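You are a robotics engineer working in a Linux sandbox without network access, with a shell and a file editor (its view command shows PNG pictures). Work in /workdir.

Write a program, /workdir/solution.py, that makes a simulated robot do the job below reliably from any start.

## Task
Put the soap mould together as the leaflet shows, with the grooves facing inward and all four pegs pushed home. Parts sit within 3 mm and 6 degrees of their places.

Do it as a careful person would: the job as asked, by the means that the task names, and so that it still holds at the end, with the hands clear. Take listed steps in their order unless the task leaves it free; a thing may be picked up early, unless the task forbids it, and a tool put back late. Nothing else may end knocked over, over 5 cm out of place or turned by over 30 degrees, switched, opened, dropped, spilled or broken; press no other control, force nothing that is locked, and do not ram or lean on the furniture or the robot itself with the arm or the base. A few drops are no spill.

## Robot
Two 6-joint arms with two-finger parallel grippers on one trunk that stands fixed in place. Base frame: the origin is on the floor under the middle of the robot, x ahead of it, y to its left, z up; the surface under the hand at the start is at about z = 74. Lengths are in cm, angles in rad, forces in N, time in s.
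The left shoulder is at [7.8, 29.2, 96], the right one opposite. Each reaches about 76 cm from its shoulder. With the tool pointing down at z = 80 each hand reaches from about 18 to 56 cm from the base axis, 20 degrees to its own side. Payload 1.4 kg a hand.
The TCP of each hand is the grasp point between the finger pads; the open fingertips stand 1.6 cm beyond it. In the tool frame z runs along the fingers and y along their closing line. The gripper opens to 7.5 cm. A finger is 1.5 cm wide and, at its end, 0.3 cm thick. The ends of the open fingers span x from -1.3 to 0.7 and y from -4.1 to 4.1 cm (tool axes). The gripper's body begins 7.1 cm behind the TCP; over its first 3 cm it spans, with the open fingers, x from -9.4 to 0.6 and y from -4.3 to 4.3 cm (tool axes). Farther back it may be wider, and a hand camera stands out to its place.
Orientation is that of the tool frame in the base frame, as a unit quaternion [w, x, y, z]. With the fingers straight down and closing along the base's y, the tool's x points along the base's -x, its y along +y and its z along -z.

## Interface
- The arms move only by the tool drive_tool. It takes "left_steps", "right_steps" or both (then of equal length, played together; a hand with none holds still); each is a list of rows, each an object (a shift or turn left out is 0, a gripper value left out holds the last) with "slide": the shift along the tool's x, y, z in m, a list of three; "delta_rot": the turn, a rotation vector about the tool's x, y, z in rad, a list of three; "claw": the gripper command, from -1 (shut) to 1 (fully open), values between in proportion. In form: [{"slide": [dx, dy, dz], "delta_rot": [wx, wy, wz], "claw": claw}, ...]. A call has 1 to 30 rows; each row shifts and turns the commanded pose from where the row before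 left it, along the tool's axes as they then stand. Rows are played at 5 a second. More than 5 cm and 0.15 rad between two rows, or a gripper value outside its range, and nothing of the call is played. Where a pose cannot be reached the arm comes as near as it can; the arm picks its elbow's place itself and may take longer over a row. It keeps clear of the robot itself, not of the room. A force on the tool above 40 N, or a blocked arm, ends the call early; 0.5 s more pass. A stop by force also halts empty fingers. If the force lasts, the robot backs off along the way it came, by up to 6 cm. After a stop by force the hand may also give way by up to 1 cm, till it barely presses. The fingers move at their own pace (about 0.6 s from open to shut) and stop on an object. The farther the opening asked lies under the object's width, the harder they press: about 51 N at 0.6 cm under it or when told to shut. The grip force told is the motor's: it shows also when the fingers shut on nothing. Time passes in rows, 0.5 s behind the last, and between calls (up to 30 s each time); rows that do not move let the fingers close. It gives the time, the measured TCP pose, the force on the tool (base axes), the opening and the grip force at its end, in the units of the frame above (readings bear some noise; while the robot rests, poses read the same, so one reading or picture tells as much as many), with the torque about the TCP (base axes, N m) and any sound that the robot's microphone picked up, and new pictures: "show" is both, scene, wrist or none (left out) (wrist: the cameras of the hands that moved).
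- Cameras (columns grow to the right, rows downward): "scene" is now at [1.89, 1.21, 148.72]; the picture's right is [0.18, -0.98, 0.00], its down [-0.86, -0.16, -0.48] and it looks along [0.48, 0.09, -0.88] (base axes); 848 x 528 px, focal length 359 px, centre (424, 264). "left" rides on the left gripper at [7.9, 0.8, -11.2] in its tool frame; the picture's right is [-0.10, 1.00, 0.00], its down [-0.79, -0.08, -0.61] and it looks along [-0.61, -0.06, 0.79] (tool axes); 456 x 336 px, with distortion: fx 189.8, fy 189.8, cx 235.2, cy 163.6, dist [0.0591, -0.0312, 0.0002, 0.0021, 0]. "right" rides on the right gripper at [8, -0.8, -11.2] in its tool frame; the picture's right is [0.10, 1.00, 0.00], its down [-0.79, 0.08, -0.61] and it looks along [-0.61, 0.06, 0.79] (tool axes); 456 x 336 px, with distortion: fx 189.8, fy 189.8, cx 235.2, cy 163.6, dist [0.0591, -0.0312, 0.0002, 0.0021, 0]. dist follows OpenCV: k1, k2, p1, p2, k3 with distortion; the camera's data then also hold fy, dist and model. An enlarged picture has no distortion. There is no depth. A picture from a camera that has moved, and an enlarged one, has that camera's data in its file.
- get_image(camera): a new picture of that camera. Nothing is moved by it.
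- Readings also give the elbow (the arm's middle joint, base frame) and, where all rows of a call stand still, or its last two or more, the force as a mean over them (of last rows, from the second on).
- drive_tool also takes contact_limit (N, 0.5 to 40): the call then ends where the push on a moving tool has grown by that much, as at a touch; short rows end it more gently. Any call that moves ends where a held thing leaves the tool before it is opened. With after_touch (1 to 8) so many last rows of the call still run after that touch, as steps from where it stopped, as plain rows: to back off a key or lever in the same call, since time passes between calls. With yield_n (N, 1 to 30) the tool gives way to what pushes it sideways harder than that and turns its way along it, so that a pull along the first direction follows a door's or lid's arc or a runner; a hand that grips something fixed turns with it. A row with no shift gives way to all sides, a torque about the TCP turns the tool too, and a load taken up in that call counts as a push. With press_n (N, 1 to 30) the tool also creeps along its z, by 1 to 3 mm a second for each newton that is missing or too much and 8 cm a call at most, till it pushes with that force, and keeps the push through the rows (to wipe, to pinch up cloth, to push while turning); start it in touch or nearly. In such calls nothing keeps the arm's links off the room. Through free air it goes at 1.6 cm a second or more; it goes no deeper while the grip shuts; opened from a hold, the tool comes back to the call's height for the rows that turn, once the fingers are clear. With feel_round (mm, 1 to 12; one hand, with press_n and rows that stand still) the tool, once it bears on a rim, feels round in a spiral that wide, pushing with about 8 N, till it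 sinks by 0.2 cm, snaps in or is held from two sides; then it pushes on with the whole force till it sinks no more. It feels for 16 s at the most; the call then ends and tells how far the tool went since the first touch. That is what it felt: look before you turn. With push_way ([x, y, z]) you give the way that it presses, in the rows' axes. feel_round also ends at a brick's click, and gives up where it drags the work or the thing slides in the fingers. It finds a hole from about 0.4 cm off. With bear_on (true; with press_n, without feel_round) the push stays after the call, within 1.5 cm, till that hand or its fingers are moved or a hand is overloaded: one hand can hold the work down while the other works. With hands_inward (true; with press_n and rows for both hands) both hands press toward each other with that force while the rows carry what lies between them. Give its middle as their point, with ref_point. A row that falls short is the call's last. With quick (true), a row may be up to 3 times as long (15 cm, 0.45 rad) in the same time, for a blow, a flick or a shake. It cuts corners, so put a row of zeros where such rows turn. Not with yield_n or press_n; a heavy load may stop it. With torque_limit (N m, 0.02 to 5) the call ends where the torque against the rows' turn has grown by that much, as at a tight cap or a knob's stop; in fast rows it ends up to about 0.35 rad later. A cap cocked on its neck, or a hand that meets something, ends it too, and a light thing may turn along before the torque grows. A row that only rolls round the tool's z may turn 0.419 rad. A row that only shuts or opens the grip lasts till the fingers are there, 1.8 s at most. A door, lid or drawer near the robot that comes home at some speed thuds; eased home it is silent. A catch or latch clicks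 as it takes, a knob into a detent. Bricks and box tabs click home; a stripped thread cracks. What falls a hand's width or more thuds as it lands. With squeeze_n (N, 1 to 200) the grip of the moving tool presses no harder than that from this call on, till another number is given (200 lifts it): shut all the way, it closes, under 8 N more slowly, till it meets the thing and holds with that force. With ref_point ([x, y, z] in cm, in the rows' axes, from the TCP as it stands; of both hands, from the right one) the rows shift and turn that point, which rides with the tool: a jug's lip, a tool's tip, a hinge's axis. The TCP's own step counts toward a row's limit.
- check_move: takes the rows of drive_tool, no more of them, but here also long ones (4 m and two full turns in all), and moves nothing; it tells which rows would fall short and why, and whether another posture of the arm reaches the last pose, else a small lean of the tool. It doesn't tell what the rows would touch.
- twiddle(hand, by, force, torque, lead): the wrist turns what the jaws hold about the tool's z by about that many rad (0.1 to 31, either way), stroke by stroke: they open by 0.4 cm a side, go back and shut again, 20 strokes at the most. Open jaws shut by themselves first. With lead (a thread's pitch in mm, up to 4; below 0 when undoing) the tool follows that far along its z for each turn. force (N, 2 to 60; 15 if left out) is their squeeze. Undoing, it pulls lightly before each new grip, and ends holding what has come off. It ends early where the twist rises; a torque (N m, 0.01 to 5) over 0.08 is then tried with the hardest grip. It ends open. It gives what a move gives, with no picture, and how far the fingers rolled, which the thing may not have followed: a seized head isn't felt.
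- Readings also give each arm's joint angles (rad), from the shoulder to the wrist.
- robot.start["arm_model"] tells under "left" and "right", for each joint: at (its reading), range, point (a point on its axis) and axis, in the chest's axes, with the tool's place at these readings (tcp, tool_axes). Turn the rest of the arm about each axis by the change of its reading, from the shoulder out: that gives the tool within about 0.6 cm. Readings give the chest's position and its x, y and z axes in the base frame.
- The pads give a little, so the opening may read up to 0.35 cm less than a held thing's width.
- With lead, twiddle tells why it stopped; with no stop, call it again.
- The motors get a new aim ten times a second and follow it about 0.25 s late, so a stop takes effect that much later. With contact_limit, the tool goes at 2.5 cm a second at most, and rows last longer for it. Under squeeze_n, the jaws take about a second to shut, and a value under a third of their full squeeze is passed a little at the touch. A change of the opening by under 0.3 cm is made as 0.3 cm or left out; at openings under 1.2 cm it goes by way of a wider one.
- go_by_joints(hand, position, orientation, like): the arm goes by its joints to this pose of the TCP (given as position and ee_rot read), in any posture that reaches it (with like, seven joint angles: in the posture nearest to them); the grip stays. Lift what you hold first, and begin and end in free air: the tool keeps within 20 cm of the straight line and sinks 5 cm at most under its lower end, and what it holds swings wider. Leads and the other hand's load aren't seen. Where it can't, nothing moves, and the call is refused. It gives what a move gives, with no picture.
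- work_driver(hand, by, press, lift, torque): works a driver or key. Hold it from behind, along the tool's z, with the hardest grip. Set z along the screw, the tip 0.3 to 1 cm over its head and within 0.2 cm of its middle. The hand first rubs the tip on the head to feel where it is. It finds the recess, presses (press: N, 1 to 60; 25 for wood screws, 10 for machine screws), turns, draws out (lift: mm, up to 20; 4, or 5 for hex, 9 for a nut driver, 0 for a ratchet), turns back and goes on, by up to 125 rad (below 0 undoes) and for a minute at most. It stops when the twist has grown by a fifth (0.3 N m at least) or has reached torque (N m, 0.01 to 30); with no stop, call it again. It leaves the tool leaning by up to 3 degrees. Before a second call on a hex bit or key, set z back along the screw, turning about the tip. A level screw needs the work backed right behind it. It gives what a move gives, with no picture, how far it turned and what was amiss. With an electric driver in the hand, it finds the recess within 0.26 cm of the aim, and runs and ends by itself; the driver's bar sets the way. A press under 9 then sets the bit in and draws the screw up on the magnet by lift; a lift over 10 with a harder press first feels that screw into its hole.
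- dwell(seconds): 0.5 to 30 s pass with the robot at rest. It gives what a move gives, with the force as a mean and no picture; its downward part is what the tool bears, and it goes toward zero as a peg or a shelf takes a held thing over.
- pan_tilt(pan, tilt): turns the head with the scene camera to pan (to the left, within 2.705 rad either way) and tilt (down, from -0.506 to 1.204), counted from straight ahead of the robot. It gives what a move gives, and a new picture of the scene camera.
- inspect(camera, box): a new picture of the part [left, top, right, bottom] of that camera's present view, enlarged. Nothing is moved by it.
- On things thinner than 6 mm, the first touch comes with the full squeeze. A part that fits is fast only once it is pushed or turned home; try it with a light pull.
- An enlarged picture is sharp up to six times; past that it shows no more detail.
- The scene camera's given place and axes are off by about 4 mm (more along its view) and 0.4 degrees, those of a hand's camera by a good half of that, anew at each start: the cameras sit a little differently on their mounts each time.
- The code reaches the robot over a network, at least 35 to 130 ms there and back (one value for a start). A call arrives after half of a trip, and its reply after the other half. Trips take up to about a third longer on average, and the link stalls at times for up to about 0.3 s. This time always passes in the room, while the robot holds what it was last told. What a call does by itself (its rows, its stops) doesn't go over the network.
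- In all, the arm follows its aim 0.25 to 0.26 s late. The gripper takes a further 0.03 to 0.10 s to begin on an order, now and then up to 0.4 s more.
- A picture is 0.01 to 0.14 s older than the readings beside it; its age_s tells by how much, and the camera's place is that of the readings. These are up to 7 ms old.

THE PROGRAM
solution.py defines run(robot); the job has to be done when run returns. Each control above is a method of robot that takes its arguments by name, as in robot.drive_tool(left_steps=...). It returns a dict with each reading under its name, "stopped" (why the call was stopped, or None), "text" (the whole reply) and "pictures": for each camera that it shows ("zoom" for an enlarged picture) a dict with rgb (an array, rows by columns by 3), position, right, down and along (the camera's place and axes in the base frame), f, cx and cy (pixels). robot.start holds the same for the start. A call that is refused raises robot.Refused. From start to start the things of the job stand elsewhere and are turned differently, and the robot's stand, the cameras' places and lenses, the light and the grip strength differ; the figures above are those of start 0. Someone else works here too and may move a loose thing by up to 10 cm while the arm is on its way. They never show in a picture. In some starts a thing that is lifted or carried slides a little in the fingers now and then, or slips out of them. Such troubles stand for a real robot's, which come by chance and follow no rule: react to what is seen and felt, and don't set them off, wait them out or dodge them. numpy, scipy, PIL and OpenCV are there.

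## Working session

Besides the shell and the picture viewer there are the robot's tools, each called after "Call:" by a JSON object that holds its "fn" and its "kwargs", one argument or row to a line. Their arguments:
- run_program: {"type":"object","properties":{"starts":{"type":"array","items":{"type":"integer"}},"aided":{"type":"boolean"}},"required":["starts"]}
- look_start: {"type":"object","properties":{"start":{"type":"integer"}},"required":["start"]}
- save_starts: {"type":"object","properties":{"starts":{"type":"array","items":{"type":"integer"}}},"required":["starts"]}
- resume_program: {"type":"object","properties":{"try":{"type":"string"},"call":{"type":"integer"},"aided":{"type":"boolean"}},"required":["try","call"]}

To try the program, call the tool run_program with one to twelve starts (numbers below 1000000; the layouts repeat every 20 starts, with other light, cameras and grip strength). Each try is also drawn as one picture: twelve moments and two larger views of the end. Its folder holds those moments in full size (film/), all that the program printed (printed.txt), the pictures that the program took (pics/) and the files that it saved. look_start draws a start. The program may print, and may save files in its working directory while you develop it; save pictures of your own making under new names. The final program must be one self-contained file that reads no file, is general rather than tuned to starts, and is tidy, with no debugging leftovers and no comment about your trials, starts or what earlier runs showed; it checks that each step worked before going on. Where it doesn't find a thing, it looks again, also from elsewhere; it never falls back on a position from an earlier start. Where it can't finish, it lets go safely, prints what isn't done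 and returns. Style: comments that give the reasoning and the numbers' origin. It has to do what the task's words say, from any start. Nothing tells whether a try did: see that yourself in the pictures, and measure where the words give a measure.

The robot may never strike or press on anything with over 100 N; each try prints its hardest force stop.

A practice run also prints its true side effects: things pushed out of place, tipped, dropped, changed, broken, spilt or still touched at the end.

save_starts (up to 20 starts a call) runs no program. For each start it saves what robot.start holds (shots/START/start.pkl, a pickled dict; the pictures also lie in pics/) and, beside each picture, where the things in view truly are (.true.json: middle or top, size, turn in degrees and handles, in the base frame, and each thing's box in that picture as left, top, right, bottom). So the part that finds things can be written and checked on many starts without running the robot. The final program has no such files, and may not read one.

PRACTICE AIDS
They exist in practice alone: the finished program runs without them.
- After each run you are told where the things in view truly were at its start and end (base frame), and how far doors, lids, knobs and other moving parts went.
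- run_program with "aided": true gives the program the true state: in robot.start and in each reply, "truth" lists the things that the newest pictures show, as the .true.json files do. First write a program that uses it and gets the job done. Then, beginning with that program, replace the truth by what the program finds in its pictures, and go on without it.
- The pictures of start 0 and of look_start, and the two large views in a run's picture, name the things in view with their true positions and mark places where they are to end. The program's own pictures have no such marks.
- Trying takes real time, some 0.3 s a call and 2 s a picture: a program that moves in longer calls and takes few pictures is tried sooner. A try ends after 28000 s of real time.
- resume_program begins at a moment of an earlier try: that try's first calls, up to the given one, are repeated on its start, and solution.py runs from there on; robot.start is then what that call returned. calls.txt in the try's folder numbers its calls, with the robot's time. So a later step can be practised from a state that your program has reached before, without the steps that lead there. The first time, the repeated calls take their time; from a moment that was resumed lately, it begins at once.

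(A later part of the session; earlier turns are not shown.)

```bash
cd /workdir && cat src/d_fit.py src/e_survey.py src/f_arm.py
```

```text
# ---------------------------------------------------------------------------
# Measuring poses: the edges of the models are laid over pictures and the
# frames in doubt are moved until they match.
# ---------------------------------------------------------------------------

# Each material's colour on a level face relative to the table top, as (brightness, red over green,
# yellow over blue) in log units, and the spread of these. Measured in pictures from all three cameras.
TINTS = np.array([
    [0.00, 0.00, 0.00],     # unknown
    [-0.25, 0.02, 0.02],    # table, which is shaded next to the parts
    [-0.34, 0.49, 0.45],    # base
    [0.05, 0.32, 0.37],     # end boards
    [-0.32, 0.40, 0.47],    # side boards
    [-0.52, 0.38, 0.32],    # pegs and battens
    [0.32, 0.15, 0.05],     # dividers
    [-0.30, 0.27, 0.31],    # racks
    [-0.60, 0.15, 0.00],    # grippers
    [-0.90, 0.33, 0.35],    # holes
])
TINT_SPREAD = np.array([
    [9.0, 9.0, 9.0], [0.5, 0.07, 0.09], [0.3, 0.09, 0.13], [0.3, 0.09, 0.13], [0.35, 0.09, 0.14],
    [0.3, 0.10, 0.13], [0.35, 0.07, 0.09], [0.4, 0.09, 0.13], [0.45, 0.07, 0.1], [0.7, 0.3, 0.3]])
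WALL_SHADE, RECESS_SHADE = -0.48, -0.38   # the light comes from above
TABLE_Z = 74.0


def tint_of(rgb):
    r, g, b = np.moveaxis(np.log(np.asarray(rgb, np.float32) + 12), -1, 0)
    return np.stack([(r + g + b) / 3, r - g, (r + g) / 2 - b], -1)


def table_tint(rgb):
    """Tint of the green table top in a picture, or None if too little of it shows."""
    tint = tint_of(cv2.blur(rgb, (3, 3))[::4, ::4]).reshape(-1, 3)
    green = tint[(tint[:, 1] < -0.07) & (tint[:, 1] > -0.35) & (abs(tint[:, 1] * 0.4 + tint[:, 2] + 0.06) < 0.16)]
    if len(green) < 0.04 * len(tint):
        return None
    return np.median(green[green[:, 0] >= np.percentile(green[:, 0], 30)], axis=0)


class View:
    """A picture without distortion and the frame of the camera that took it."""

    def __init__(self, picture, camera, table):
        self.camera, self.table, self.rgb = camera, table, picture["rgb"]
        self.f = picture["f"]
        self.centre = np.array([picture["cx"], picture["cy"]]) - 0.5
        self.size = np.array(self.rgb.shape[1::-1])
        self.smooth = cv2.GaussianBlur(self.rgb.astype(np.float32), (0, 0), 0.6)

    def pixels(self, points):
        """Pixels and depths of points in the room."""
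        local = apply(inv(self.camera.pose), points)
        return local[..., :2] / np.maximum(local[..., 2:], 1e-3) * self.f + self.centre, local[..., 2]

    def rays(self, uv):
        return unit(np.c_[(uv - self.centre) / self.f, np.ones(len(uv))]) @ self.camera.pose[:3, :3].T

    def shows(self, uv, border=3):
        return ((uv > border) & (uv < self.size - 1 - border)).all(-1)

    def colours(self, uv):
        return cv2.remap(self.smooth, uv.astype(np.float32), None, cv2.INTER_LINEAR, borderMode=cv2.BORDER_REPLICATE)


def look_along(eye, rays, things):
    """What the rays from eye meet: distance, material and how much it lies in the shade."""
    with np.errstate(divide="ignore"):
        reach = np.where(rays[:, 2] < 0, (TABLE_Z - eye[2]) / rays[:, 2], np.inf)
    material = np.where(reach < 150, TABLE, UNKNOWN)
    normal, shade = np.tile(UP, (len(rays), 1)), np.zeros(len(rays))
    for thing in things:
        T = thing.pose
        own_eye, own_rays = apply(inv(T), eye), rays @ T[:3, :3]
        t, n = thing.shape.cast(own_eye, own_rays)
        hit = np.flatnonzero(t < reach)
        reach[hit], normal[hit], material[hit] = t[hit], n[hit] @ T[:3, :3].T, thing.shape.material
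        shade[hit] = RECESS_SHADE * thing.shape.in_recess(own_eye + own_rays[hit] * t[hit, None])
    return reach, material, normal, shade + WALL_SHADE * (1 - np.clip(normal[:, 2], 0, 1))


class Marks:
    """Points on the visible model edges in one view, with the picture's edges found across each."""

    PEAKS = 4

    def __init__(self, view, parts, things, spacing):
        self.view, self.parts = view, parts
        eye = view.camera.pose[:3, 3]
        rows = [self._sample(part, k, eye, spacing) for k, part in enumerate(parts)]
        points, along, rim, owner = (np.concatenate(column) for column in zip(*rows))
        uv, depth = view.pixels(points)
        across = along[:, ::-1] * [1, -1]
        rays = view.rays(np.vstack([uv, uv - 1.8 * across, uv + 1.8 * across]))
        found = look_along(eye, rays, things)
        reach, material, normal, shade = (a.reshape(3, len(uv), *a.shape[1:]) for a in found)
        distance = np.linalg.norm(points - eye, axis=1)
        material[2, rim] = HOLE
        differs = (material[1] != material[2]) | ((normal[1] * normal[2]).sum(1) < 0.9) | (shade[1] != shade[2])
        differs |= abs(reach[1] - reach[2]) > 1.5
        own = np.array([part.shape.material for part in parts])[owner]
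        # The robot's model is rough, so edges that run beside it are left out.
        keep = (reach[0] > distance - 0.2) & differs & ((material != ROBOT).all(0) | (own == ROBOT))
        keep &= (reach[1:] > distance - 1.0).all(0)
        self.points, self.uv, self.depth, self.owner = points[keep], uv[keep], depth[keep], owner[keep]
        self.across, self.material, self.shade = across[keep], material[1:, keep], shade[1:, keep]

    def _sample(self, part, k, eye, spacing):
        T = part.pose
        segments, sparse, rim = part.shape.outline(apply(inv(T), eye))
        segments = apply(T, segments)
        uv, depth = self.view.pixels(segments)
        length = np.linalg.norm(uv[:, 1] - uv[:, 0], axis=1)
        good = (depth.min(1) > 2) & self.view.shows(uv, -20).any(1) & (length > 1.5)
        count = np.where(good, np.maximum(np.round(length / spacing / (1 + sparse)), 1), 0).astype(int)
        index = np.repeat(np.arange(len(count)), count)
        share = (np.arange(len(index)) - (np.cumsum(count) - count)[index] + 0.5) / count[index]
        points = segments[index, 0] + share[:, None] * (segments[index, 1] - segments[index, 0])
        inside = self.view.shows(self.view.pixels(points)[0])
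        index = index[inside]
        along = unit(uv[index, 1] - uv[index, 0])
        return points[inside], along, rim[index], np.full(len(index), k)

    def slopes(self, free):
        """Pixels across each edge per step of each free frame, in that frame's own axes."""
        view = self.view
        R = view.camera.pose[:3, :3]
        lean = ((self.uv - view.centre) * self.across).sum(1) / view.f
        pull = np.c_[self.across, -lean] @ R.T * (view.f / self.depth)[:, None]
        J = np.zeros((len(pull), 6 * len(free)))
        for k, node in enumerate(free):
            moves = np.array([node in part.chain() for part in self.parts], float)[self.owner]
            moves -= node in view.camera.chain()
            if moves.any():
                T = node.pose
                own = pull @ T[:3, :3] * moves[:, None]
                J[:, 6 * k:6 * k + 6] = np.c_[own, np.cross(apply(inv(T), self.points), own)]
        return J

    def search(self, radius):
        """Find the best edges within radius pixels across each mark: offsets and how well they suit."""
        count = len(self.uv)
        if not count:
            self.offset = self.suits = np.zeros((0, self.PEAKS))
            return
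        steps = np.arange(-radius - 3, radius + 4)
        line = self.uv[:, None] + steps[:, None] * self.across[:, None]
        along = self.across[:, None, ::-1] * [1, -1]
        colour = sum(self.view.colours(line + k * along) for k in (-1.2, 0, 1.2)) / 3
        change = np.linalg.norm(colour[:, 2:] - colour[:, :-2], axis=2)[:, 1:-1]
        before, here, after = change[:, :-2], change[:, 1:-1], change[:, 2:]
        tint = tint_of(colour) - self.view.table
        sides = tint[:, 1:-5], tint[:, 5:-1]
        contrast = here / (colour[:, 3:-3].mean(2) + 30)
        suits = contrast**2 / (contrast**2 + 0.09**2) * ((here > before) & (here >= after))
        for seen, material, shade in zip(sides, self.material, self.shade):
            expected = TINTS[material] + shade[:, None] * [1, 0, 0]
            off = (((seen - expected[:, None]) / TINT_SPREAD[material][:, None]) ** 2).sum(2)
            suits *= 0.08 + 0.92 * np.exp(-0.25 * off)
        # Within one material only the shading tells the sides apart, and it tells which is darker.
        darker = np.sign(self.shade[0] - self.shade[1]) * (self.material[0] == self.material[1])
        darker = np.where(self.material[1] == HOLE, 1, darker)
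        suits *= np.where(darker[:, None] * (sides[0][..., 0] - sides[1][..., 0]) < 0, 0.15, 1)
        suits *= self.view.shows(line[:, 3:-3], 2)
        best = np.argsort(-suits, axis=1)[:, :self.PEAKS]
        a, b, c, self.suits = (np.take_along_axis(v, best, 1) for v in (before, here, after, suits))
        self.offset = best - radius + np.clip(0.5 * (c - a) / np.maximum(2 * b - a - c, 1e-3), -0.5, 0.5)

    def support(self):
        """For each mark, how good an edge lies right under it (0 to 1)."""
        return (self.suits * np.exp(-0.5 * (self.offset / 1.0) ** 2)).max(1, initial=0)


def own_step(A, B):
    D = inv(A) @ B
    return np.r_[D[:3, 3], rot_log(D[:3, :3])]


class Fit:
    """Moves the frames in `doubt` until the parts' edges match the views.

    doubt maps each frame to its spread along and about its own axes. Afterwards the fit tells how
    well each part is borne out by the pictures and how firmly its pose is fixed.
    """

    EDGE_PX = 0.7       # scatter of a found edge about its model
    SHARED = 6.0        # neighbouring marks share their errors, so they count for less than they number
    STRAY = 0.12        # weight of "no edge here" beside the edges found

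    def __init__(self, views, parts, things, doubt, starts=1, rounds=3, spacing=6):
        self.views, self.parts, self.things, self.free = views, parts, things, list(doubt)
        self.prior = [node.local for node in self.free]
        self.spread = np.concatenate([np.broadcast_to(doubt[node], 6) for node in self.free])
        self.spacing, self.random = spacing, np.random.default_rng(0)
        for k in range(rounds):
            self._round(0.4**k if k < rounds - 1 else 0.0, starts if k < 2 and k < rounds - 1 else 1)
        self._mark(lambda J: 3)

    def _mark(self, radius_for):
        self.marks = [Marks(view, self.parts, self.things, self.spacing) for view in self.views]
        slopes = [marks.slopes(self.free) for marks in self.marks]
        for marks, J in zip(self.marks, slopes):
            marks.search(radius_for(J) if len(J) else 3)
        return np.vstack(slopes)

    def _round(self, width, starts):
        def blur(J):
            return width * np.sqrt(J**2 @ self.spread**2)

        J = self._mark(lambda J: int(np.clip(2.2 * np.percentile(blur(J), 80) + 4, 4, 45)))
        offset = np.vstack([marks.offset for marks in self.marks]).astype(np.float32)
        suits = np.vstack([marks.suits for marks in self.marks]).astype(np.float32)
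        drift = np.concatenate([own_step(T, node.local) for T, node in zip(self.prior, self.free)])
        stiffness = self.spread**-2.0
        steps = self.random.normal(size=(starts, len(drift))) * self.spread * width
        steps[0] = 0
        first = np.minimum(blur(J) * (0.7 if starts == 1 else 0.35), 10)
        for narrowing in (1, 0.75, 0.55, 0.4, 0.27, 0.17, 0.1, 0, 0):
            # Each mark is drawn softly to the edges near it; "near" narrows as the fit settles.
            scatter = (self.EDGE_PX**2 + (first * narrowing) ** 2).astype(np.float32)
            miss = offset - (steps @ J.T).astype(np.float32)[..., None]
            weight = suits * np.exp(miss**2 * (-0.5 / scatter[:, None]))
            total = weight.sum(2)
            scale = 1 / ((total + self.STRAY) * scatter * self.SHARED)
            normal = (J.T * (total * scale)[:, None]) @ J + np.diag(stiffness)
            pull = ((weight * miss).sum(2) * scale) @ J - (steps + drift) * stiffness
            steps = steps + np.linalg.solve(normal, pull[..., None])[..., 0]
        merit = np.log(total + self.STRAY).sum(1) / self.SHARED - 0.5 * (steps + drift) ** 2 @ stiffness
        best = merit.argmax()
        self.covariance = np.linalg.inv(normal[best])
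        for node, step in zip(self.free, steps[best].reshape(-1, 6)):
            node.local = node.local @ pose(step[:3], rot_exp(step[3:]))

    def support(self, part=None, view=None):
        """Mean support and number of the visible marks, of one part or all, in one view or all."""
        found = [marks.support()[slice(None) if part is None else marks.owner == self.parts.index(part)]
                 for marks in self.marks if view in (None, marks.view)]
        found = np.concatenate(found)
        return (found.mean() if len(found) else 0.0), len(found)

    def uncertainty(self, node):
        k = 6 * self.free.index(node)
        return np.sqrt(np.diag(self.covariance)[k:k + 6])
# ---------------------------------------------------------------------------
# Searching the table in the pictures of the head camera.
# ---------------------------------------------------------------------------

class TableMap:
    """The head camera's pictures, redrawn as if seen from straight above."""

    PX = 4                                  # pixels per cm
    LOW, HIGH = np.array([12.0, -64.0]), np.array([92.0, 94.0])

    def __init__(self, views):
        self.views, self.layers = views, {}
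        self.xy = np.stack(np.meshgrid(*[np.arange(a, b, 1 / self.PX) for a, b in zip(self.LOW, self.HIGH)],
                                       indexing="ij"), -1)

    def tints(self, height):
        """Tints relative to the table top. Faces at this height above it show in their true places."""
        if height not in self.layers:
            points = np.dstack([self.xy, np.full(self.xy.shape[:2], TABLE_Z + height)])
            layer, inmost = np.zeros(points.shape, np.float32), np.zeros(points.shape[:2])
            for view in self.views:
                uv = view.pixels(points)[0].astype(np.float32)
                border = np.minimum(uv, view.size - 1 - uv).min(-1)
                use = border > inmost
                seen = cv2.remap(cv2.GaussianBlur(view.rgb, (0, 0), 1.0), uv, None, cv2.INTER_LINEAR)
                layer[use], inmost[use] = tint_of(seen[use]) - view.table, border[use]
            self.layers[height] = layer
        return self.layers[height]

    def likeness(self, height, material):
        off = (((self.tints(height) - TINTS[material]) / TINT_SPREAD[material]) ** 2).sum(-1)
        return np.exp(-0.25 * off).astype(np.float32)

    @functools.lru_cache(maxsize=8)
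    def rectangles(self, length, width, height, material):
        """The likeliest places (x, y, yaw) of a level face of this size and material, best first."""
        layer = np.dstack([self.tints(height) * np.float32([1, 3, 2]), self.likeness(height, material)])
        long, wide = length * self.PX, width * self.PX
        middle = np.array(layer.shape[1::-1]) / 2

        def edges(image, dx, dy):
            square = cv2.transform(cv2.Sobel(image, cv2.CV_32F, dx, dy, scale=0.25) ** 2, np.float32([[1, 1, 1, 0]]))
            return square / (square + 0.2**2)

        def moved(image, dx, dy):
            return cv2.warpAffine(image, np.float32([[1, 0, dx], [0, 1, dy]]), image.shape[::-1])

        found = []
        for yaw in np.arange(0, 180, 2) * DEG:
            # Turned so that the face's length runs along the rows, its sides and ends are sums over boxes.
            R = np.array([[np.sin(yaw), np.cos(yaw)], [np.cos(yaw), -np.sin(yaw)]])
            size = (2 * abs(R) @ middle).astype(int)
            turned = cv2.warpAffine(layer, np.c_[R, size / 2 - R @ middle], tuple(size))
            ends, sides = edges(turned, 1, 0), edges(turned, 0, 1)
            sides = np.maximum(cv2.blur(sides - 0.5 * ends, (int(long) | 1, 1)), 0)
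            ends = cv2.blur(ends, (3, int(wide) | 1))
            score = cv2.blur(turned[..., 3], (int(long) | 1, max(int(wide) - 2, 0) | 1))
            score *= np.sqrt((moved(sides, 0, wide / 2) + 0.05) * (moved(sides, 0, -wide / 2) + 0.05))
            score *= 0.5 + moved(ends, long / 2, 0) + moved(ends, -long / 2, 0)
            peaks = np.argwhere((score == cv2.dilate(score, np.ones((5, 9)))) & (score > 0.05))
            places = ((peaks[:, ::-1] - size / 2) @ R + middle)[:, ::-1] / self.PX + self.LOW
            found += [(s, *p, yaw) for s, p in zip(score[tuple(peaks.T)], places)]
        kept = []
        for _, x, y, yaw in sorted(found, reverse=True):
            place = pose([x, y, TABLE_Z], rot_z(yaw))
            gaps = [abs(apply(inv(other), place[:3, 3])) for other in kept]
            if not any(gap[0] < 2.5 and gap[1] < 0.8 for gap in gaps):
                kept.append(place)
            if len(kept) == 12:
                break
        return kept
# ---------------------------------------------------------------------------
# One arm. Its readings come from the motors and are some degrees off, so the
# class keeps the last error that a camera showed and takes goals as true poses.
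# ---------------------------------------------------------------------------

class Trouble(Exception):
    """A step did not go as planned."""


FULL_OPENING = 7.5


def camera_pose(picture):
    u, _, v = np.linalg.svd(np.c_[picture["right"], picture["down"], picture["along"]])
    return pose(picture["position"], u @ v)


class Arm:
    ROW_CM, ROW_RAD = 3.5, 0.13     # a little under the limits of drive_tool

    def __init__(self, robot, side):
        self.robot, self.side = robot, side
        self.sign = 1 if side == "left" else -1
        self.hand = Node(side + " hand", np.eye(4), PALM)
        self.fingers = [Node("finger", np.eye(4), FINGERS[s], self.hand) for s in BOTH]
        self.links = [Node("link", np.eye(4), shape) for shape in (UPPER_LINK, FOREARM_LINK, WRIST)]
        self.error, self.unseen = np.eye(4), 100.0
        self.load = self.grip = self.reading = None
        self.note(robot.start)
        self.aim, self.trim = self.reading, np.zeros(6)
        self.picture = robot.start["pictures"][side]
        self.mount = inv(self.reading) @ camera_pose(self.picture)
        self.camera = Node(side + " camera", self.mount, parent=self.hand)
        self.table, self.acquainted = None, False

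    @property
    def body(self):
        return [self.hand] + self.fingers + self.links

    def _wrist(self, T):
        """The frame in which the error of the readings changes least: at the wrist, facing along the arm."""
        W = np.zeros_like(T) + np.eye(4)
        W[..., :3, 3] = T[..., :3, 3] - T[..., :3, :3] @ WRIST_TO_TCP
        W[..., :3, 0] = unit((W[..., :3, 3] - ARM_ROOT[self.side]) * [1, 1, 0])
        W[..., :3, 1] = np.cross(UP, W[..., :3, 0])
        return W

    def truly(self, reading):
        W = self._wrist(reading)
        return W @ self.error @ inv(W) @ reading

    def reading_for(self, T, rounds=3):
        """The reading at which the hand truly has the pose T; T may be an array of poses."""
        reading = T
        for _ in range(rounds):
            W = self._wrist(reading)
            reading = W @ inv(self.error) @ np.linalg.inv(W) @ T
        return reading

    def joints_for(self, T):
        return joints_for(self.side, self.reading_for(T, 1))

    def note(self, reply):
        """Take over the readings of a reply."""
        w, x, y, z = reply[self.side + "_ee_rot"]
        reading = pose(reply[self.side + "_position"], Rotation.from_quat([x, y, z, w]).as_matrix())
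        if self.reading is not None:
            self.unseen += np.dot(apart(self.reading, reading), [1, 20])
        self.reading = reading
        j = reply[self.side + "_joint angles"]
        self.joints = np.array([j[0], j[1], j[3], j[4], j[5] - np.pi / 2, j[6]]) * np.where([1, 0, 0, 0, 1, 1], -self.sign, 1)
        self.gap, self.force = reply[self.side + "_finger_gap"], np.array(reply[self.side + "_ft_force"])
        self.hand.local = self.truly(reading)
        for s, node in zip(BOTH, self.fingers):
            node.local = pose([0, s * self.gap / 2, 0])
        for node, frame in zip(self.links, arm_frames(self.side, self.joints)):
            node.local = frame

    def seen(self):
        """The hand's frame has just been measured: keep the error that this shows."""
        W = self._wrist(self.reading)
        self.error, self.unseen = inv(W) @ self.hand.pose @ inv(self.reading) @ W, 0.0

    def doubt(self):
        """How far the hand may lie from where it is believed; this grows as it moves unseen."""
        share = min(self.unseen / 100, 1)
        return np.repeat([0.12 + 0.7 * share, (0.4 + 2.4 * share) * DEG], 3)

    def play(self, poses, opening=None, **options):
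        """Drive through poses given as readings. Returns why the arm stopped early, if it did."""
        for first in range(0, len(poses), 30):
            rows = []
            for T in poses[first:first + 30]:
                step = own_step(self.aim, T)
                rows.append({"slide": (step[:3] / 100).tolist(), "delta_rot": step[3:].tolist()})
                if opening is not None:
                    rows[-1]["claw"] = float(np.clip(2 * opening / FULL_OPENING - 1, -1, 1))
                self.aim = T
            reply = self.robot.drive_tool(**{self.side + "_steps": rows}, **options)
            self.note(reply)
            stopped = reply["stopped"] or next((line for line in reply if "out of reach" in line), None)
            if stopped:
                # The robot then commands the pose at which it stands.
                self.aim, self.trim = self.reading, np.zeros(6)
                return stopped
        return None

    def spaced(self, along, row_cm=ROW_CM):
        """Poses along a curve from 0 to 1, starting and ending gently, as few as the row limits allow."""
        count = 1
        while True:
            share = np.linspace(0, 1, count + 1)
            poses = [along(s) for s in (share + share**2 * (3 - 2 * share)) / 2]
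            worst = (np.array([apart(a, b) for a, b in zip(poses, poses[1:])]) / [row_cm, self.ROW_RAD]).max()
            if worst <= 1:
                return poses[1:]
            count = max(count + 1, int(count * worst))

    def straight(self, start, goal, row_cm=ROW_CM):
        step = step_between(start, goal)
        return self.spaced(lambda share: nudged(start, step * share), row_cm)

    def swung(self, start, goal):
        """Poses between two sets of joint angles; unlike a straight line they are all within reach."""
        return self.spaced(lambda share: tool_pose(self.side, start + (goal - start) * share))

    def command_for(self, T):
        return nudged(self.reading_for(T), self.trim)

    def move(self, *goals, row_cm=1.0, **options):
        """Move in straight lines through true poses."""
        poses = [self.aim]
        for goal in goals:
            poses += self.straight(poses[-1], self.command_for(goal), row_cm)
        return self.play(poses[1:], **options)

    def learn_sag(self):
        """Call with the hand free. Each move ends some 0.5 mm off at random, so only a part of the lag is lasting."""
        self.trim += 0.35 * (step_between(self.reading, self.aim) - self.trim)

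    def set_opening(self, opening):
        return self.play([self.aim] * 2, opening)
```

```bash
cd /workdir && cat src/g_world.py
```

```text
# ---------------------------------------------------------------------------
# What is known of the table: the parts, the seats that can take them, and the
# looks that keep this up to date. The head stays still, so its camera is the
# reference for all places.
# ---------------------------------------------------------------------------

def doubt_of(cm, deg):
    """Spreads along and about a frame's own axes; each argument is one number or three."""
    return np.r_[np.broadcast_to(cm, 3), np.broadcast_to(deg, 3) * DEG]


def flat_doubt(cm, deg):
    """Spreads of a thing that stands on a level face."""
    return doubt_of([cm, cm, 0.001], [0.01, 0.01, deg])


class Part(Node):
    def __init__(self, kind, number=None):
        super().__init__(kind if number is None else f"{kind} {number}", np.eye(4), SHAPES[kind])
        self.kind, self.seat, self.found = kind, None, False

    @property
    def turns(self):
        """Turns about the upright axis that leave the part as it was."""
        return {"end board": [0.0], "side board": [0.0], "peg": np.arange(24) * 15 * DEG}.get(self.kind, [0.0, np.pi])


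class Seat:
    """A place for one kind of part. Drawn out along `way` by `depth`, the part is just clear of it."""

    def __init__(self, name, kind, parent, local, depth=0.0, way=UP, holders=()):
        self.name, self.kind, self.parent, self.local = name, kind, parent, local
        self.depth, self.way, self.holders, self.part = depth, np.array(way, float), holders, None

    @property
    def nominal(self):
        return self.local if self.parent is None else self.parent.pose @ self.local

    @property
    def pose(self):
        """The nominal pose, following the boards that hold the part wherever their play has put them."""
        T = self.nominal
        holders = [seat for seat in self.holders if seat.part is not None]
        if not holders:
            return T
        x = np.array([apply(inv(T), seat.nominal[:3, 3])[0] * (len(holders) > 1) for seat in holders])
        shifts = np.array([apply(inv(T) @ seat.part.pose @ inv(seat.nominal) @ T, [at, 0, 3]) - [at, 0, 3]
                           for seat, at in zip(holders, x)])
        return T @ pose(shifts.mean(0) * [1, 1, 0], rot_z(shifts[:, 1] @ x / (x @ x + 1e-9)))

    def take(self, part):
        part.ride_on(self.parent)
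        self.part, part.seat = part, self

    def release(self):
        self.part.ride_on(None)
        self.part.seat = None
        self.part = None


def mould_seats(base):
    """The seats of the mould, step by step as on the leaflet."""
    def seat(kind, x, y, z, quarters, depth, holders=(), way=UP):
        return Seat(f"{kind} at ({x:.0f}, {y:.0f})", kind, base, pose([x, y, z], rot_z(quarters * np.pi / 2)),
                    depth, way, holders)

    floor = BASE_TOP - POCKET_DEPTH
    ends = [seat("end board", s * END_X, 0, floor, s, POCKET_DEPTH) for s in BOTH]
    sides = [seat("side board", 0, s * SIDE_Y, BASE_TOP, 1 + s, 3.6, ends, way=[0, -1, 0]) for s in BOTH]
    pegs = [seat("peg", s * END_X, t * PEG_Y, BASE_TOP, 1 + t, TENON_TOP - POCKET_DEPTH, [end])
            for s, end in zip(BOTH, ends) for t in BOTH]
    longs = [seat("long divider", 0, y, BASE_TOP, 0, 5.0, ends) for y in LONG_Y]
    shorts = [seat("short divider", x, 0, BASE_TOP, 1, 5.0, sides) for x in SHORT_X]
    battens = [seat("batten", 0, s * DOWEL_Y, floor + 5.58, 0, 1.62, ends) for s in BOTH]
    return [ends, sides, pegs, longs, shorts, battens]


# The level faces by which each thing is looked for: length, width, height above the table, material, and where
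# the thing's own frame may lie relative to the face. Racks show best by the dividers in them.
CUES = {
    "base": [(33, 23, BASE_TOP, RED_WOOD, [pose()])],
    "long rack": [(24.6, 0.5, RACK_FLOOR + 5, WHITE, [pose([0, -y, 0]) for y in LONG_SLOTS])],
    "short rack": [(15.4, 0.5, RACK_FLOOR + 5, WHITE, [pose([0, -y, 0]) for y in SHORT_SLOTS])],
    "side board": [(31, 1.4, 5, BROWN_WOOD, [pose()])],
    "end board": [(22, 1.8, 4.8, PALE_WOOD, [pose()]), (14.8, 1.8, 5.58, PALE_WOOD, [pose()])],
    "batten": [(29, 2, 1.3, DARK_WOOD, [pose()])],
    "peg block": [(14, 3.6, BLOCK_TOP, RACK_WOOD, [pose(R=rot_z(np.pi / 2))])],
}
# Where the grooves of a board notch its top: places along it, distance from the middle, height.
NOTCHES = {"end board": (LONG_Y, 0.7, 5.58), "side board": (SHORT_X, 0.5, 5.0)}


def groove_sign(board, views):
    """Positive where the notches show on the side on which the board's pose has them, else negative."""
    places, y, z = NOTCHES[board.kind]
    marked = np.zeros(2)
    for view in views:
        for k, side in enumerate(BOTH):
            points = [[[x + along, side * y, z] for along in (-0.8, 0, 0.8)] for x in places]
            uv = view.pixels(apply(board.pose, points))[0]
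            if view.shows(uv).all():
                before, notch, after = np.moveaxis(tint_of(view.colours(uv)) * [1, 3, 2], 1, 0)
                marked[k] += np.minimum(*np.linalg.norm([notch - before, notch - after], axis=2)).mean()
    return (marked[1] - marked[0]) / (marked.sum() + 0.05)


class World:
    HEAD = 0.12, 1.0        # pan and tilt from which the whole table shows
    TILES = [(x, y, 77) for x in (35, 66) for y in (-32, 15, 62)]
    BORNE_OUT = 0.3         # a thing in its true place has a support of 0.4 to 0.7, one in a false place under 0.25

    def __init__(self, robot):
        self.robot = robot
        self.arms = [Arm(robot, side) for side in ("left", "right")]
        self.base = Part("base")
        self.stands = [Part(kind) for kind in ("long rack", "short rack", "peg block")]
        self.steps = mould_seats(self.base)
        self.parts = [Part(step[0].kind, k + 1) for step in self.steps for k in range(len(step))]
        self.slots = []
        for stand, kind, slots, floor, depth in zip(
                self.stands, ("long divider", "short divider", "peg"), (LONG_SLOTS, SHORT_SLOTS, SHORT_SLOTS),
                (RACK_FLOOR, RACK_FLOOR, BLOCK_FLOOR), (1.95, 1.95, BLOCK_TOP)):
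            for y, part in zip(slots, self.of_kind(kind)):
                self.slots.append(Seat(f"{stand.kind} at {y:.0f}", kind, stand, pose([0, y, floor]), depth - floor))
                part.pose = self.slots[-1].pose
                self.slots[-1].take(part)
        self.head = self.picture = self.table = self.map = None
        self.from_edge = self.from_other = np.full((1, 1), 99.0)
        self.levelled = False

    def of_kind(self, kind):
        return [part for part in self.parts if part.kind == kind]

    def group(self, thing):
        """A thing and all that rides on it."""
        return [other for other in [self.base] + self.stands + self.parts if thing in other.chain()]

    def things(self):
        """All parts and stands whose places are known."""
        return [thing for thing in [self.base] + self.stands + self.parts
                if thing.chain()[-1] in [arm.hand for arm in self.arms] or thing.chain()[-1].found]

    def bodies(self):
        return self.things() + [node for arm in self.arms for node in arm.body]

    # -- pictures -----------------------------------------------------------

    def turn_head(self):
        self.picture = self.robot.pan_tilt(pan=self.HEAD[0], tilt=self.HEAD[1])["pictures"]["scene"]
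        self.head = Node("head camera", camera_pose(self.picture))
        self.table = table_tint(self.picture["rgb"])

    def _enlarge(self, name, picture, camera, point, zoom):
        height, width = picture["rgb"].shape[:2]
        half = np.array([width, height]) / (2 * zoom)
        local = apply(inv(camera.pose), point)
        middle = local[:2] / max(local[2], 1) * picture["f"] + [picture["cx"], picture["cy"]]
        middle = np.clip(middle, half, [width, height] - half)
        box = np.r_[middle - half, middle + half].round().astype(int).tolist()
        return self.robot.inspect(camera=name, box=box)["pictures"]["zoom"]

    def head_view(self, point, f):
        """An enlarged picture from the head, centred on a point, with about this focal length."""
        picture = self._enlarge("scene", self.picture, self.head, point, min(f / self.picture["f"], 6))
        camera = Node("zoom", inv(camera_pose(self.picture)) @ camera_pose(picture), parent=self.head)
        table = table_tint(picture["rgb"])
        return View(picture, camera, self.table if table is None else table)

    def hand_view(self, arm, point=(0, 0, 0), zoom=1.0):
        picture = self._enlarge(arm.side, arm.picture, arm.camera, point, zoom)
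        camera = Node("zoom", inv(arm.reading @ arm.mount) @ camera_pose(picture), parent=arm.camera)
        table = table_tint(picture["rgb"]) if zoom == 1 else None
        arm.table = next(tint for tint in (table, arm.table, self.table) if tint is not None)
        return View(picture, camera, arm.table)

    # -- surveys ------------------------------------------------------------

    def fit_alone(self, thing, views, cm, deg, starts=1):
        """Fit a thing that stands on the table, with what rides on it. Returns its support."""
        group = self.group(thing)
        views = [view for view in views if view.shows(view.pixels(thing.pose[:3, 3])[0], 10)]
        if not views:
            return 0.0
        others = [other for other in self.bodies() if other not in group]
        # Until the head camera's place is refined, the table may seem a few millimetres too high or low.
        doubt = flat_doubt(cm, deg) if self.levelled else doubt_of([cm, cm, 0.3], [0.3, 0.3, deg])
        fit = Fit(views, group, group + others, {thing: doubt}, starts, rounds=3, spacing=7)
        support, count = fit.support()
        return support * min(count / 30, 1)

    def overlaps(self, thing):
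        """Whether a thing in its present pose would be inside another one."""
        core = apply(thing.pose, thing.shape.bounds.mean(0) + np.outer(np.linspace(-0.3, 0.3, 7), [1, 0, 0])
                     * np.ptp(thing.shape.bounds, axis=0))
        return any(other.shape.gap(apply(inv(other.pose), core)).min() < 0.2
                   for other in self.things() if thing not in other.chain())

    def search(self, thing):
        """Look for a thing all over the table, among the places that no other thing takes up."""
        best, best_pose = 0.0, thing.pose
        for *face, frames in CUES[thing.kind]:
            tried = 0
            for place in self.map.rectangles(*face):
                if best > 1.5 * self.BORNE_OUT or tried > 5:
                    break
                for frame in frames:
                    thing.pose = place @ frame
                    if not self.overlaps(thing):
                        tried += 1 / len(frames)
                        support = self.fit_alone(thing, self.map.views, 0.6, 1.5, starts=12)
                        if support > best and not self.overlaps(thing):
                            best, best_pose = support, thing.pose
        thing.pose, thing.found = best_pose, best > self.BORNE_OUT
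        if thing.kind in NOTCHES and groove_sign(thing, self.map.views) < 0:
            thing.pose = thing.pose @ pose(R=rot_z(np.pi))
        return best

    def refind(self, thing, cm, deg):
        """Find a thing that has been shifted by hand to about its present pose."""
        views = [self.head_view(thing.pose[:3, 3], 1100)]
        if self.fit_alone(thing, views, cm, deg, starts=60) < self.BORNE_OUT:
            raise Trouble(f"the {thing.name} is not where it should have slid to")

    def loose(self):
        """The things that stand on the table by themselves, the large ones first."""
        things = [thing for thing in [self.base] + self.stands + self.parts if thing.parent is None]
        return sorted(things, key=lambda thing: list(CUES).index(thing.kind))

    def survey(self):
        """Find everything anew that is no longer in its last known place. The arms must be out of the way."""
        self.map = TableMap([self.head_view(point, 1100) for point in self.TILES])
        for thing in self.loose():
            thing.found = thing.found and self.fit_alone(thing, self.map.views, 0.3, 1, starts=8) > self.BORNE_OUT
        for thing in self.loose():
            if not thing.found:
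                self.search(thing)
                log("search", thing.name, thing.found, thing.pose[:3, 3], yaw_of(thing.pose) / DEG)
        if not self.levelled:
            self.level()
        self.chart()

    def level(self):
        """Everything stands on the table, which fixes the head camera's height and lean."""
        found = [thing for thing in self.loose() if thing.found]
        if len(found) < 4:
            raise Trouble("too few of the parts show on the table")
        eye = self.head.pose[:3, 3]
        for thing in found:
            p = thing.pose[:3, 3]
            thing.pose = pose(eye + (p - eye) * (TABLE_Z - eye[2]) / (p[2] - eye[2]), rot_z(yaw_of(thing.pose)))
        doubts = {thing: flat_doubt(0.5, 1) for thing in found}
        Fit(self.map.views, self.things(), self.bodies(), {self.head: doubt_of(0.4, 0.4), **doubts}, rounds=5)
        self.map.layers.clear()
        self.levelled = True

    def chart(self):
        """Chart the table top in cells of 1 cm: how far each is from its edge and from things that are no parts."""
        step = self.map.PX
        xy = self.map.xy[::step, ::step]
        tint = cv2.blur(self.map.tints(0), (step, step))[::step, ::step]
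        green = (abs(tint - [-0.3, 0, 0]) < [0.55, 0.085, 0.12]).all(-1) & self.map.tints(0)[::step, ::step].any(-1)
        eye = self.head.pose[:3, 3]
        rays = unit(np.dstack([xy, np.full(xy.shape[:2], TABLE_Z)]).reshape(-1, 3) - eye)
        hidden = look_along(eye, rays, self.bodies())[1].reshape(green.shape)
        parts = ((hidden != TABLE) & (hidden != ROBOT)).astype(np.uint8)
        # The table's legs are green too, but narrow.
        top = cv2.morphologyEx(green | cv2.dilate(parts, np.ones((3, 3))), cv2.MORPH_OPEN, np.ones((9, 9)),
                               borderValue=0)
        _, labels, sizes, _ = cv2.connectedComponentsWithStats(top)
        outline = cv2.convexHull(np.argwhere(labels == 1 + sizes[1:, -1].argmax())[:, ::-1])
        top = cv2.fillConvexPoly(np.zeros_like(top), outline, 1)
        bare = cv2.medianBlur(green.astype(np.uint8), 3)
        other = top & (1 - cv2.dilate(bare | (hidden != TABLE), np.ones((3, 3))))
        other = cv2.dilate(cv2.medianBlur(other, 3), np.ones((3, 3)))
        self.from_edge, self.from_other = (cv2.distanceTransform(free, cv2.DIST_L2, 5) for free in (top, 1 - other))

    def charted(self, chart, points):
        cell = np.clip((points[..., :2] - TableMap.LOW).round().astype(int), 0, np.array(chart.shape) - 1)
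        return chart[cell[..., 0], cell[..., 1]]
```

```bash
cd /workdir && cat src/h_plan.py
```

```text
# ---------------------------------------------------------------------------
# Planning: which arm takes a part with which grip, and where the part is set
# down on the way if no one grip serves at both ends.
# ---------------------------------------------------------------------------

class Grip:
    """The hand's pose in a part's frame. `point` of the part comes to lie at `pad` of the tool."""

    ROOM = 0.7      # between an open finger and the part

    def __init__(self, point, heading, pitch, width, cost, pad=(-0.3, 0, 0.6), rough=False):
        R = downward(heading, pitch * DEG)
        self.pose = pose(point - R @ pad, R)
        self.width, self.opening, self.rough = width, width + 2 * self.ROOM, rough
        self.name = f"at {point[0]:.0f}, heading {heading / DEG:.0f}, pitch {pitch}"
        # At a pitch of 10 degrees the wrist is right above the fingertips, and a push bends it least.
        self.cost = cost + ((pitch - 10) / 25) ** 2


def backed_off(T, share=1.0):
    """Where an open hand waits before it takes the pose T: its tips are then a centimetre above the part."""
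    return shifted(T, share * (UP * 1.2 - T[..., :3, 2] * 2.0))


@functools.lru_cache
def grips_for(kind):
    pitches = range(-20, 46, 5)
    if kind == "peg":
        return [Grip([0, 0, 6.5], 0, pitch, 1.6, 0) for pitch in range(0, 51, 5)]
    (_, _, _), (_, half, top) = SHAPES[kind].bounds
    top, span = {"end board": (5.58, 4), "short divider": (5, 1.2), "long divider": (5, 6)}.get(kind, (top, 10))
    grips = []
    for heading in [0, np.pi] if kind in NOTCHES else [0]:
        for x, pitch in itertools.product(np.linspace(-span, span, 5 if span < 5 else 11), pitches):
            # A batten is so low that the lowest corner of the fingertips has to stay 0.25 cm above its underside.
            lowest = np.cos(pitch * DEG) + max(0.97 * np.sin(pitch * DEG), -0.09 * np.sin(pitch * DEG))
            grips.append(Grip([x, 0, max(top - 0.9, lowest + 0.25)], heading, pitch, 2 * half, (x / 4) ** 2))
    if kind == "end board":
        # A dowel can be taken from any side, and so at full stretch. That is only to bring the board nearer.
        for s, heading, pitch in itertools.product(BOTH, np.arange(0, 360, 15) * DEG, (30, 40, 45, 50)):
            grips.append(Grip([s * DOWEL_Y, 0, 6.45], heading, pitch, 0.84, 6, pad=(0.1, 0, 1.15), rough=True))
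    return grips


class Obstacles:
    """Things that a hand or its load must keep clear of; with `built`, also the mould as it will stand."""

    def __init__(self, world, without=(), built=False):
        self.world = world
        if built:
            without = list(without) + [part for part in world.parts if part.kind != "batten"]
        self.things = [(inv(thing.pose), thing.shape) for thing in world.things() if thing not in without]
        if built:
            self.things += [(inv(seat.nominal), SHAPES[seat.kind]) for step in world.steps[:-1] for seat in step]
        self.points = np.vstack([apply(np.linalg.inv(T), shape.points) for T, shape in self.things])

    def gap(self, points):
        """Least distance of the points from the things and the table."""
        least = points[:, 2].min() - TABLE_Z
        for T, shape in self.things:
            own = apply(T, points)
            near = own[((own > shape.bounds[0] - 2) & (own < shape.bounds[1] + 2)).all(1)]
            least = shape.gap(near).min(initial=least)
        return least

    def room_for_hand(self, T, opening):
        """Clearance of a hand, the space between its fingers included. The rough palm needs 0.5 cm more."""
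        own = apply(inv(T), self.points)
        own = own[(abs(own[:, 1]) < 7) & (own[:, 2] < 3) & (abs(own[:, 0]) < 12)]
        folded = np.c_[own[:, 0], np.maximum(abs(own[:, 1]) - opening / 2, 0.14), own[:, 2]]
        tips = FINGERS[1].vertices + [0, opening / 2, 0]
        tips, palm = apply(T, np.vstack([tips, tips * [1, -1, 1]])), apply(T, PALM.vertices)
        outline = np.vstack([tips, palm])
        from_other = self.world.charted(self.world.from_other, outline[outline[:, 2] < TABLE_Z + 20]).min(initial=9)
        return min(FINGERS[1].gap(folded).min(initial=9), PALM.gap(own[own[:, 2] < -3]).min(initial=9) - 0.5,
                   self.gap(tips), self.gap(palm) - 0.5, from_other - 0.5)

    def room_for_part(self, T, shape):
        own = apply(inv(T), self.points)
        near = own[((own > shape.bounds[0] - 2) & (own < shape.bounds[1] + 2)).all(1)]
        return min(shape.gap(near).min(initial=9), self.gap(apply(T, shape.vertices)))


def spare_seats(world, part):
    """Free places where a part stands safely for a while."""
    if part.kind not in CUES:
        # Dividers and pegs only stand in a slot or a hole.
        return [seat for seat in world.slots + sum(world.steps, []) if seat.kind == part.kind and seat.part is None]
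    low, high = part.shape.bounds
    line = np.outer(np.linspace(low[0], high[0], 15), [1, 0, 0])
    others = np.vstack([apply(thing.pose, thing.shape.points) for thing in world.things()
                        if thing not in (part, world.base)])
    tree, to_base, seats = cKDTree(others[:, :2]), inv(world.base.pose), []
    for x, y, yaw in itertools.product(range(24, 62, 3), range(-45, 66, 3), np.arange(0, 360, 30) * DEG):
        T = pose([x, y, TABLE_Z], rot_z(yaw))
        points = apply(T, line)
        on_base = abs(apply(to_base, points))[:, :2]
        if part.kind == "end board" and (on_base[2:-2] < [END_X - 2.5, 10]).all():
            T[2, 3] += BASE_TOP
        elif (on_base < [16.5 + 2.5, 11.5 + 2.5]).all(1).any() or world.charted(world.from_edge, points).min() < 2.5:
            continue
        if world.charted(world.from_other, points).min() > 4 and tree.query(points[:, :2])[0].min() > 3:
            seats.append(Seat(f"a free place at ({x}, {y})", part.kind, None, T))
    return seats


Hop = collections.namedtuple("Hop", "part arm grip start seat turn cost")


class Planner:
    """Finds the cheapest way for a part into a seat. Costs stand for awkwardness: grips off the middle, a leaning
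    hand, joints near their ends, and every setting down."""

    HOP_COST = 4.0

    def __init__(self, world, part, goal, margin=0.4, built=False):
        self.world, self.part, self.margin = world, part, margin
        self.obstacles = Obstacles(world, [part], built)
        self.holds = [(arm, grip) for arm in world.arms for grip in grips_for(part.kind)]
        here = part.seat or Seat("its place", part.kind, None, part.pose)
        self.seats, self.costs, self.checked = [], np.zeros((0, len(part.turns), len(self.holds))), set()
        self._add([here, goal])
        for k, (arm, grip) in enumerate(self.holds):
            if arm.load is part and arm.grip is grip:
                self.costs[0] = np.inf
                self.costs[0, 0, k] = 0
                self.checked.add((0, 0, k))

    def _add(self, seats):
        turns = np.array([pose(R=rot_z(turn)) for turn in self.part.turns])
        places = np.array([seat.pose for seat in seats])
        drawn = np.array([T[:3, :3] @ seat.way * (seat.depth + 0.6) for T, seat in zip(places, seats)])
        costs = np.zeros((len(seats), len(turns), len(self.holds)))
        for k, (arm, grip) in enumerate(self.holds):
            hands = places[:, None] @ turns @ grip.pose
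            margin = np.min([joint_margin(arm.joints_for(T))
                             for T in (hands, shifted(hands, drawn[:, None]), backed_off(hands))], axis=0)
            costs[..., k] = np.where(margin > 0.03, (np.maximum(0.35 - margin, 0) / 0.17) ** 2 + grip.cost / 2, np.inf)
            if grip.rough:
                costs[[seat.depth > 0 for seat in seats], :, k] = np.inf
        self.seats, self.costs = self.seats + seats, np.concatenate([self.costs, costs])

    def _clear(self, seat, turn, hold):
        grip, seat = self.holds[hold][1], self.seats[seat]
        T = seat.pose @ pose(R=rot_z(self.part.turns[turn])) @ grip.pose
        if PALM.gap(apply(inv(grip.pose), self.part.shape.points)).min() < 0.8:
            return False
        # Heights are known better than places, so the hand is tried a little higher than it goes.
        return all(self.obstacles.room_for_hand(at, grip.opening) > self.margin
                   for at in (shifted(T, UP * (self.margin - 0.1)), backed_off(T, 0.5), backed_off(T)))

    def _cheapest(self):
        """Cost and stops (seat, turn, hold) of the cheapest route from the first seat to the second."""
        turn, cost = self.costs.argmin(1), self.costs.min(1)
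        reached = np.where(np.arange(len(cost)) == 0, 0.0, np.inf)
        routes, best = [[]] * len(cost), (np.inf, [])
        for _ in range(3):
            taken = reached[:, None] + cost
            source = taken.argmin(0)
            brought = taken.min(0) + cost + self.HOP_COST
            hold, reached = brought.argmin(1), brought.min(1)
            routes = [routes[source[h]] + [(source[h], turn[source[h], h], h), (s, turn[s, h], h)]
                      for s, h in enumerate(hold)]
            best = min(best, (reached[1], routes[1]), key=lambda found: found[0])
        return best

    def _solve(self):
        while True:
            total, stops = self._cheapest()
            if total == np.inf:
                return total, []
            blocked = [stop for stop in stops if stop not in self.checked and not self._clear(*stop)]
            if not blocked:
                return total, stops
            self.checked.update(set(stops) - set(blocked))
            self.costs[tuple(np.transpose(blocked))] = np.inf

    def route(self, relays=True):
        """The hops of the best route, each with the cost of the whole; none if there is no way."""
        total, stops = self._solve()
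        if relays and total > 2.5 * self.HOP_COST:
            spare = [seat for seat in spare_seats(self.world, self.part) if seat is not self.seats[1]]
            if spare:
                self._add(spare)
                total, stops = self._solve()
        return [Hop(self.part, *self.holds[hold], self.part.turns[first], self.seats[seat], self.part.turns[last], total)
                for (_, first, hold), (seat, last, _) in zip(stops[::2], stops[1::2])]


class Pull:
    """Draws a low thing nearer that is out of a grip's reach: the open fingers, which reach farther when they lean
    outward, go down behind its long side and come back. The hand is at `along` of that side."""

    BEHIND = 0.9        # between the fingers and the thing when they go down
    TIP_HEIGHT = 0.45

    def __init__(self, thing, arm, along, pitch):
        self.thing, self.arm, self.along, self.pitch, self.distance = thing, arm, along, pitch * DEG, 0.0
        self.side = np.sign(apply(inv(thing.pose), ARM_ROOT[arm.side])[1])

    @property
    def way(self):
        return self.thing.pose[:3, 1] * self.side

    def hand(self, drawn=0.0):
        """The hand's pose when the fingers have come this far beyond their first touch."""
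        _, half, height = self.thing.shape.bounds[1]
        R = downward(np.arctan2(self.way[1], self.way[0]), self.pitch)
        behind = half + (height - self.TIP_HEIGHT) * np.tan(self.pitch) - drawn
        tip = apply(self.thing.pose, [self.along, -self.side * behind, self.TIP_HEIGHT])
        return pose(tip - R @ [FINGER_FRONT, 0, FINGER_SECTIONS[0][0]], R)

    def outcome(self, drawn):
        """Where the thing slides to. Pulled off its middle it also turns, against friction that acts on average a
        quarter of its length from the middle."""
        lever = np.sign(self.along) * max(abs(self.along) - FULL_OPENING / 2, 0)
        spread = (self.thing.shape.bounds[1, 0] / 2) ** 2
        T = self.thing.pose
        return nudged(T, np.r_[self.way * spread, 0, 0, self.side * lever] * drawn / (spread + lever**2))

    def extend(self, world, most):
        """Find how far the thing can be drawn. Returns that distance."""
        for_hand, for_thing = Obstacles(world), Obstacles(world, world.group(self.thing))
        start = self.hand(-self.BEHIND)
        if joint_margin(self.arm.joints_for(np.array([start, shifted(start, UP * 3)]))).min() < 0.06 \
                or for_hand.room_for_hand(start, FULL_OPENING) < 0.25:
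            return 0.0
        for drawn in np.arange(1, most + 0.1, 0.5):
            hand, T = self.hand(drawn), shifted(self.outcome(drawn), UP)
            if joint_margin(self.arm.joints_for(hand)) < 0.06 or for_thing.room_for_hand(hand, FULL_OPENING) < 0.25 \
                    or for_thing.room_for_part(T, self.thing.shape) < 0.7 \
                    or world.charted(world.from_edge, apply(T, self.thing.shape.vertices)).min() < 1:
                break
            self.distance = drawn
        return self.distance


def pulls_for(world, thing, most):
    """For each arm and place along the thing, the most upright pull that is worth while."""
    found = []
    for arm, along in itertools.product(world.arms, [0] if thing is world.base else [-12, -9, -6, 0, 6, 9, 12]):
        pulls = (Pull(thing, arm, along, pitch) for pitch in range(15, 51, 5))
        found += itertools.islice((pull for pull in pulls if pull.extend(world, most) >= 2), 1)
    return found
```

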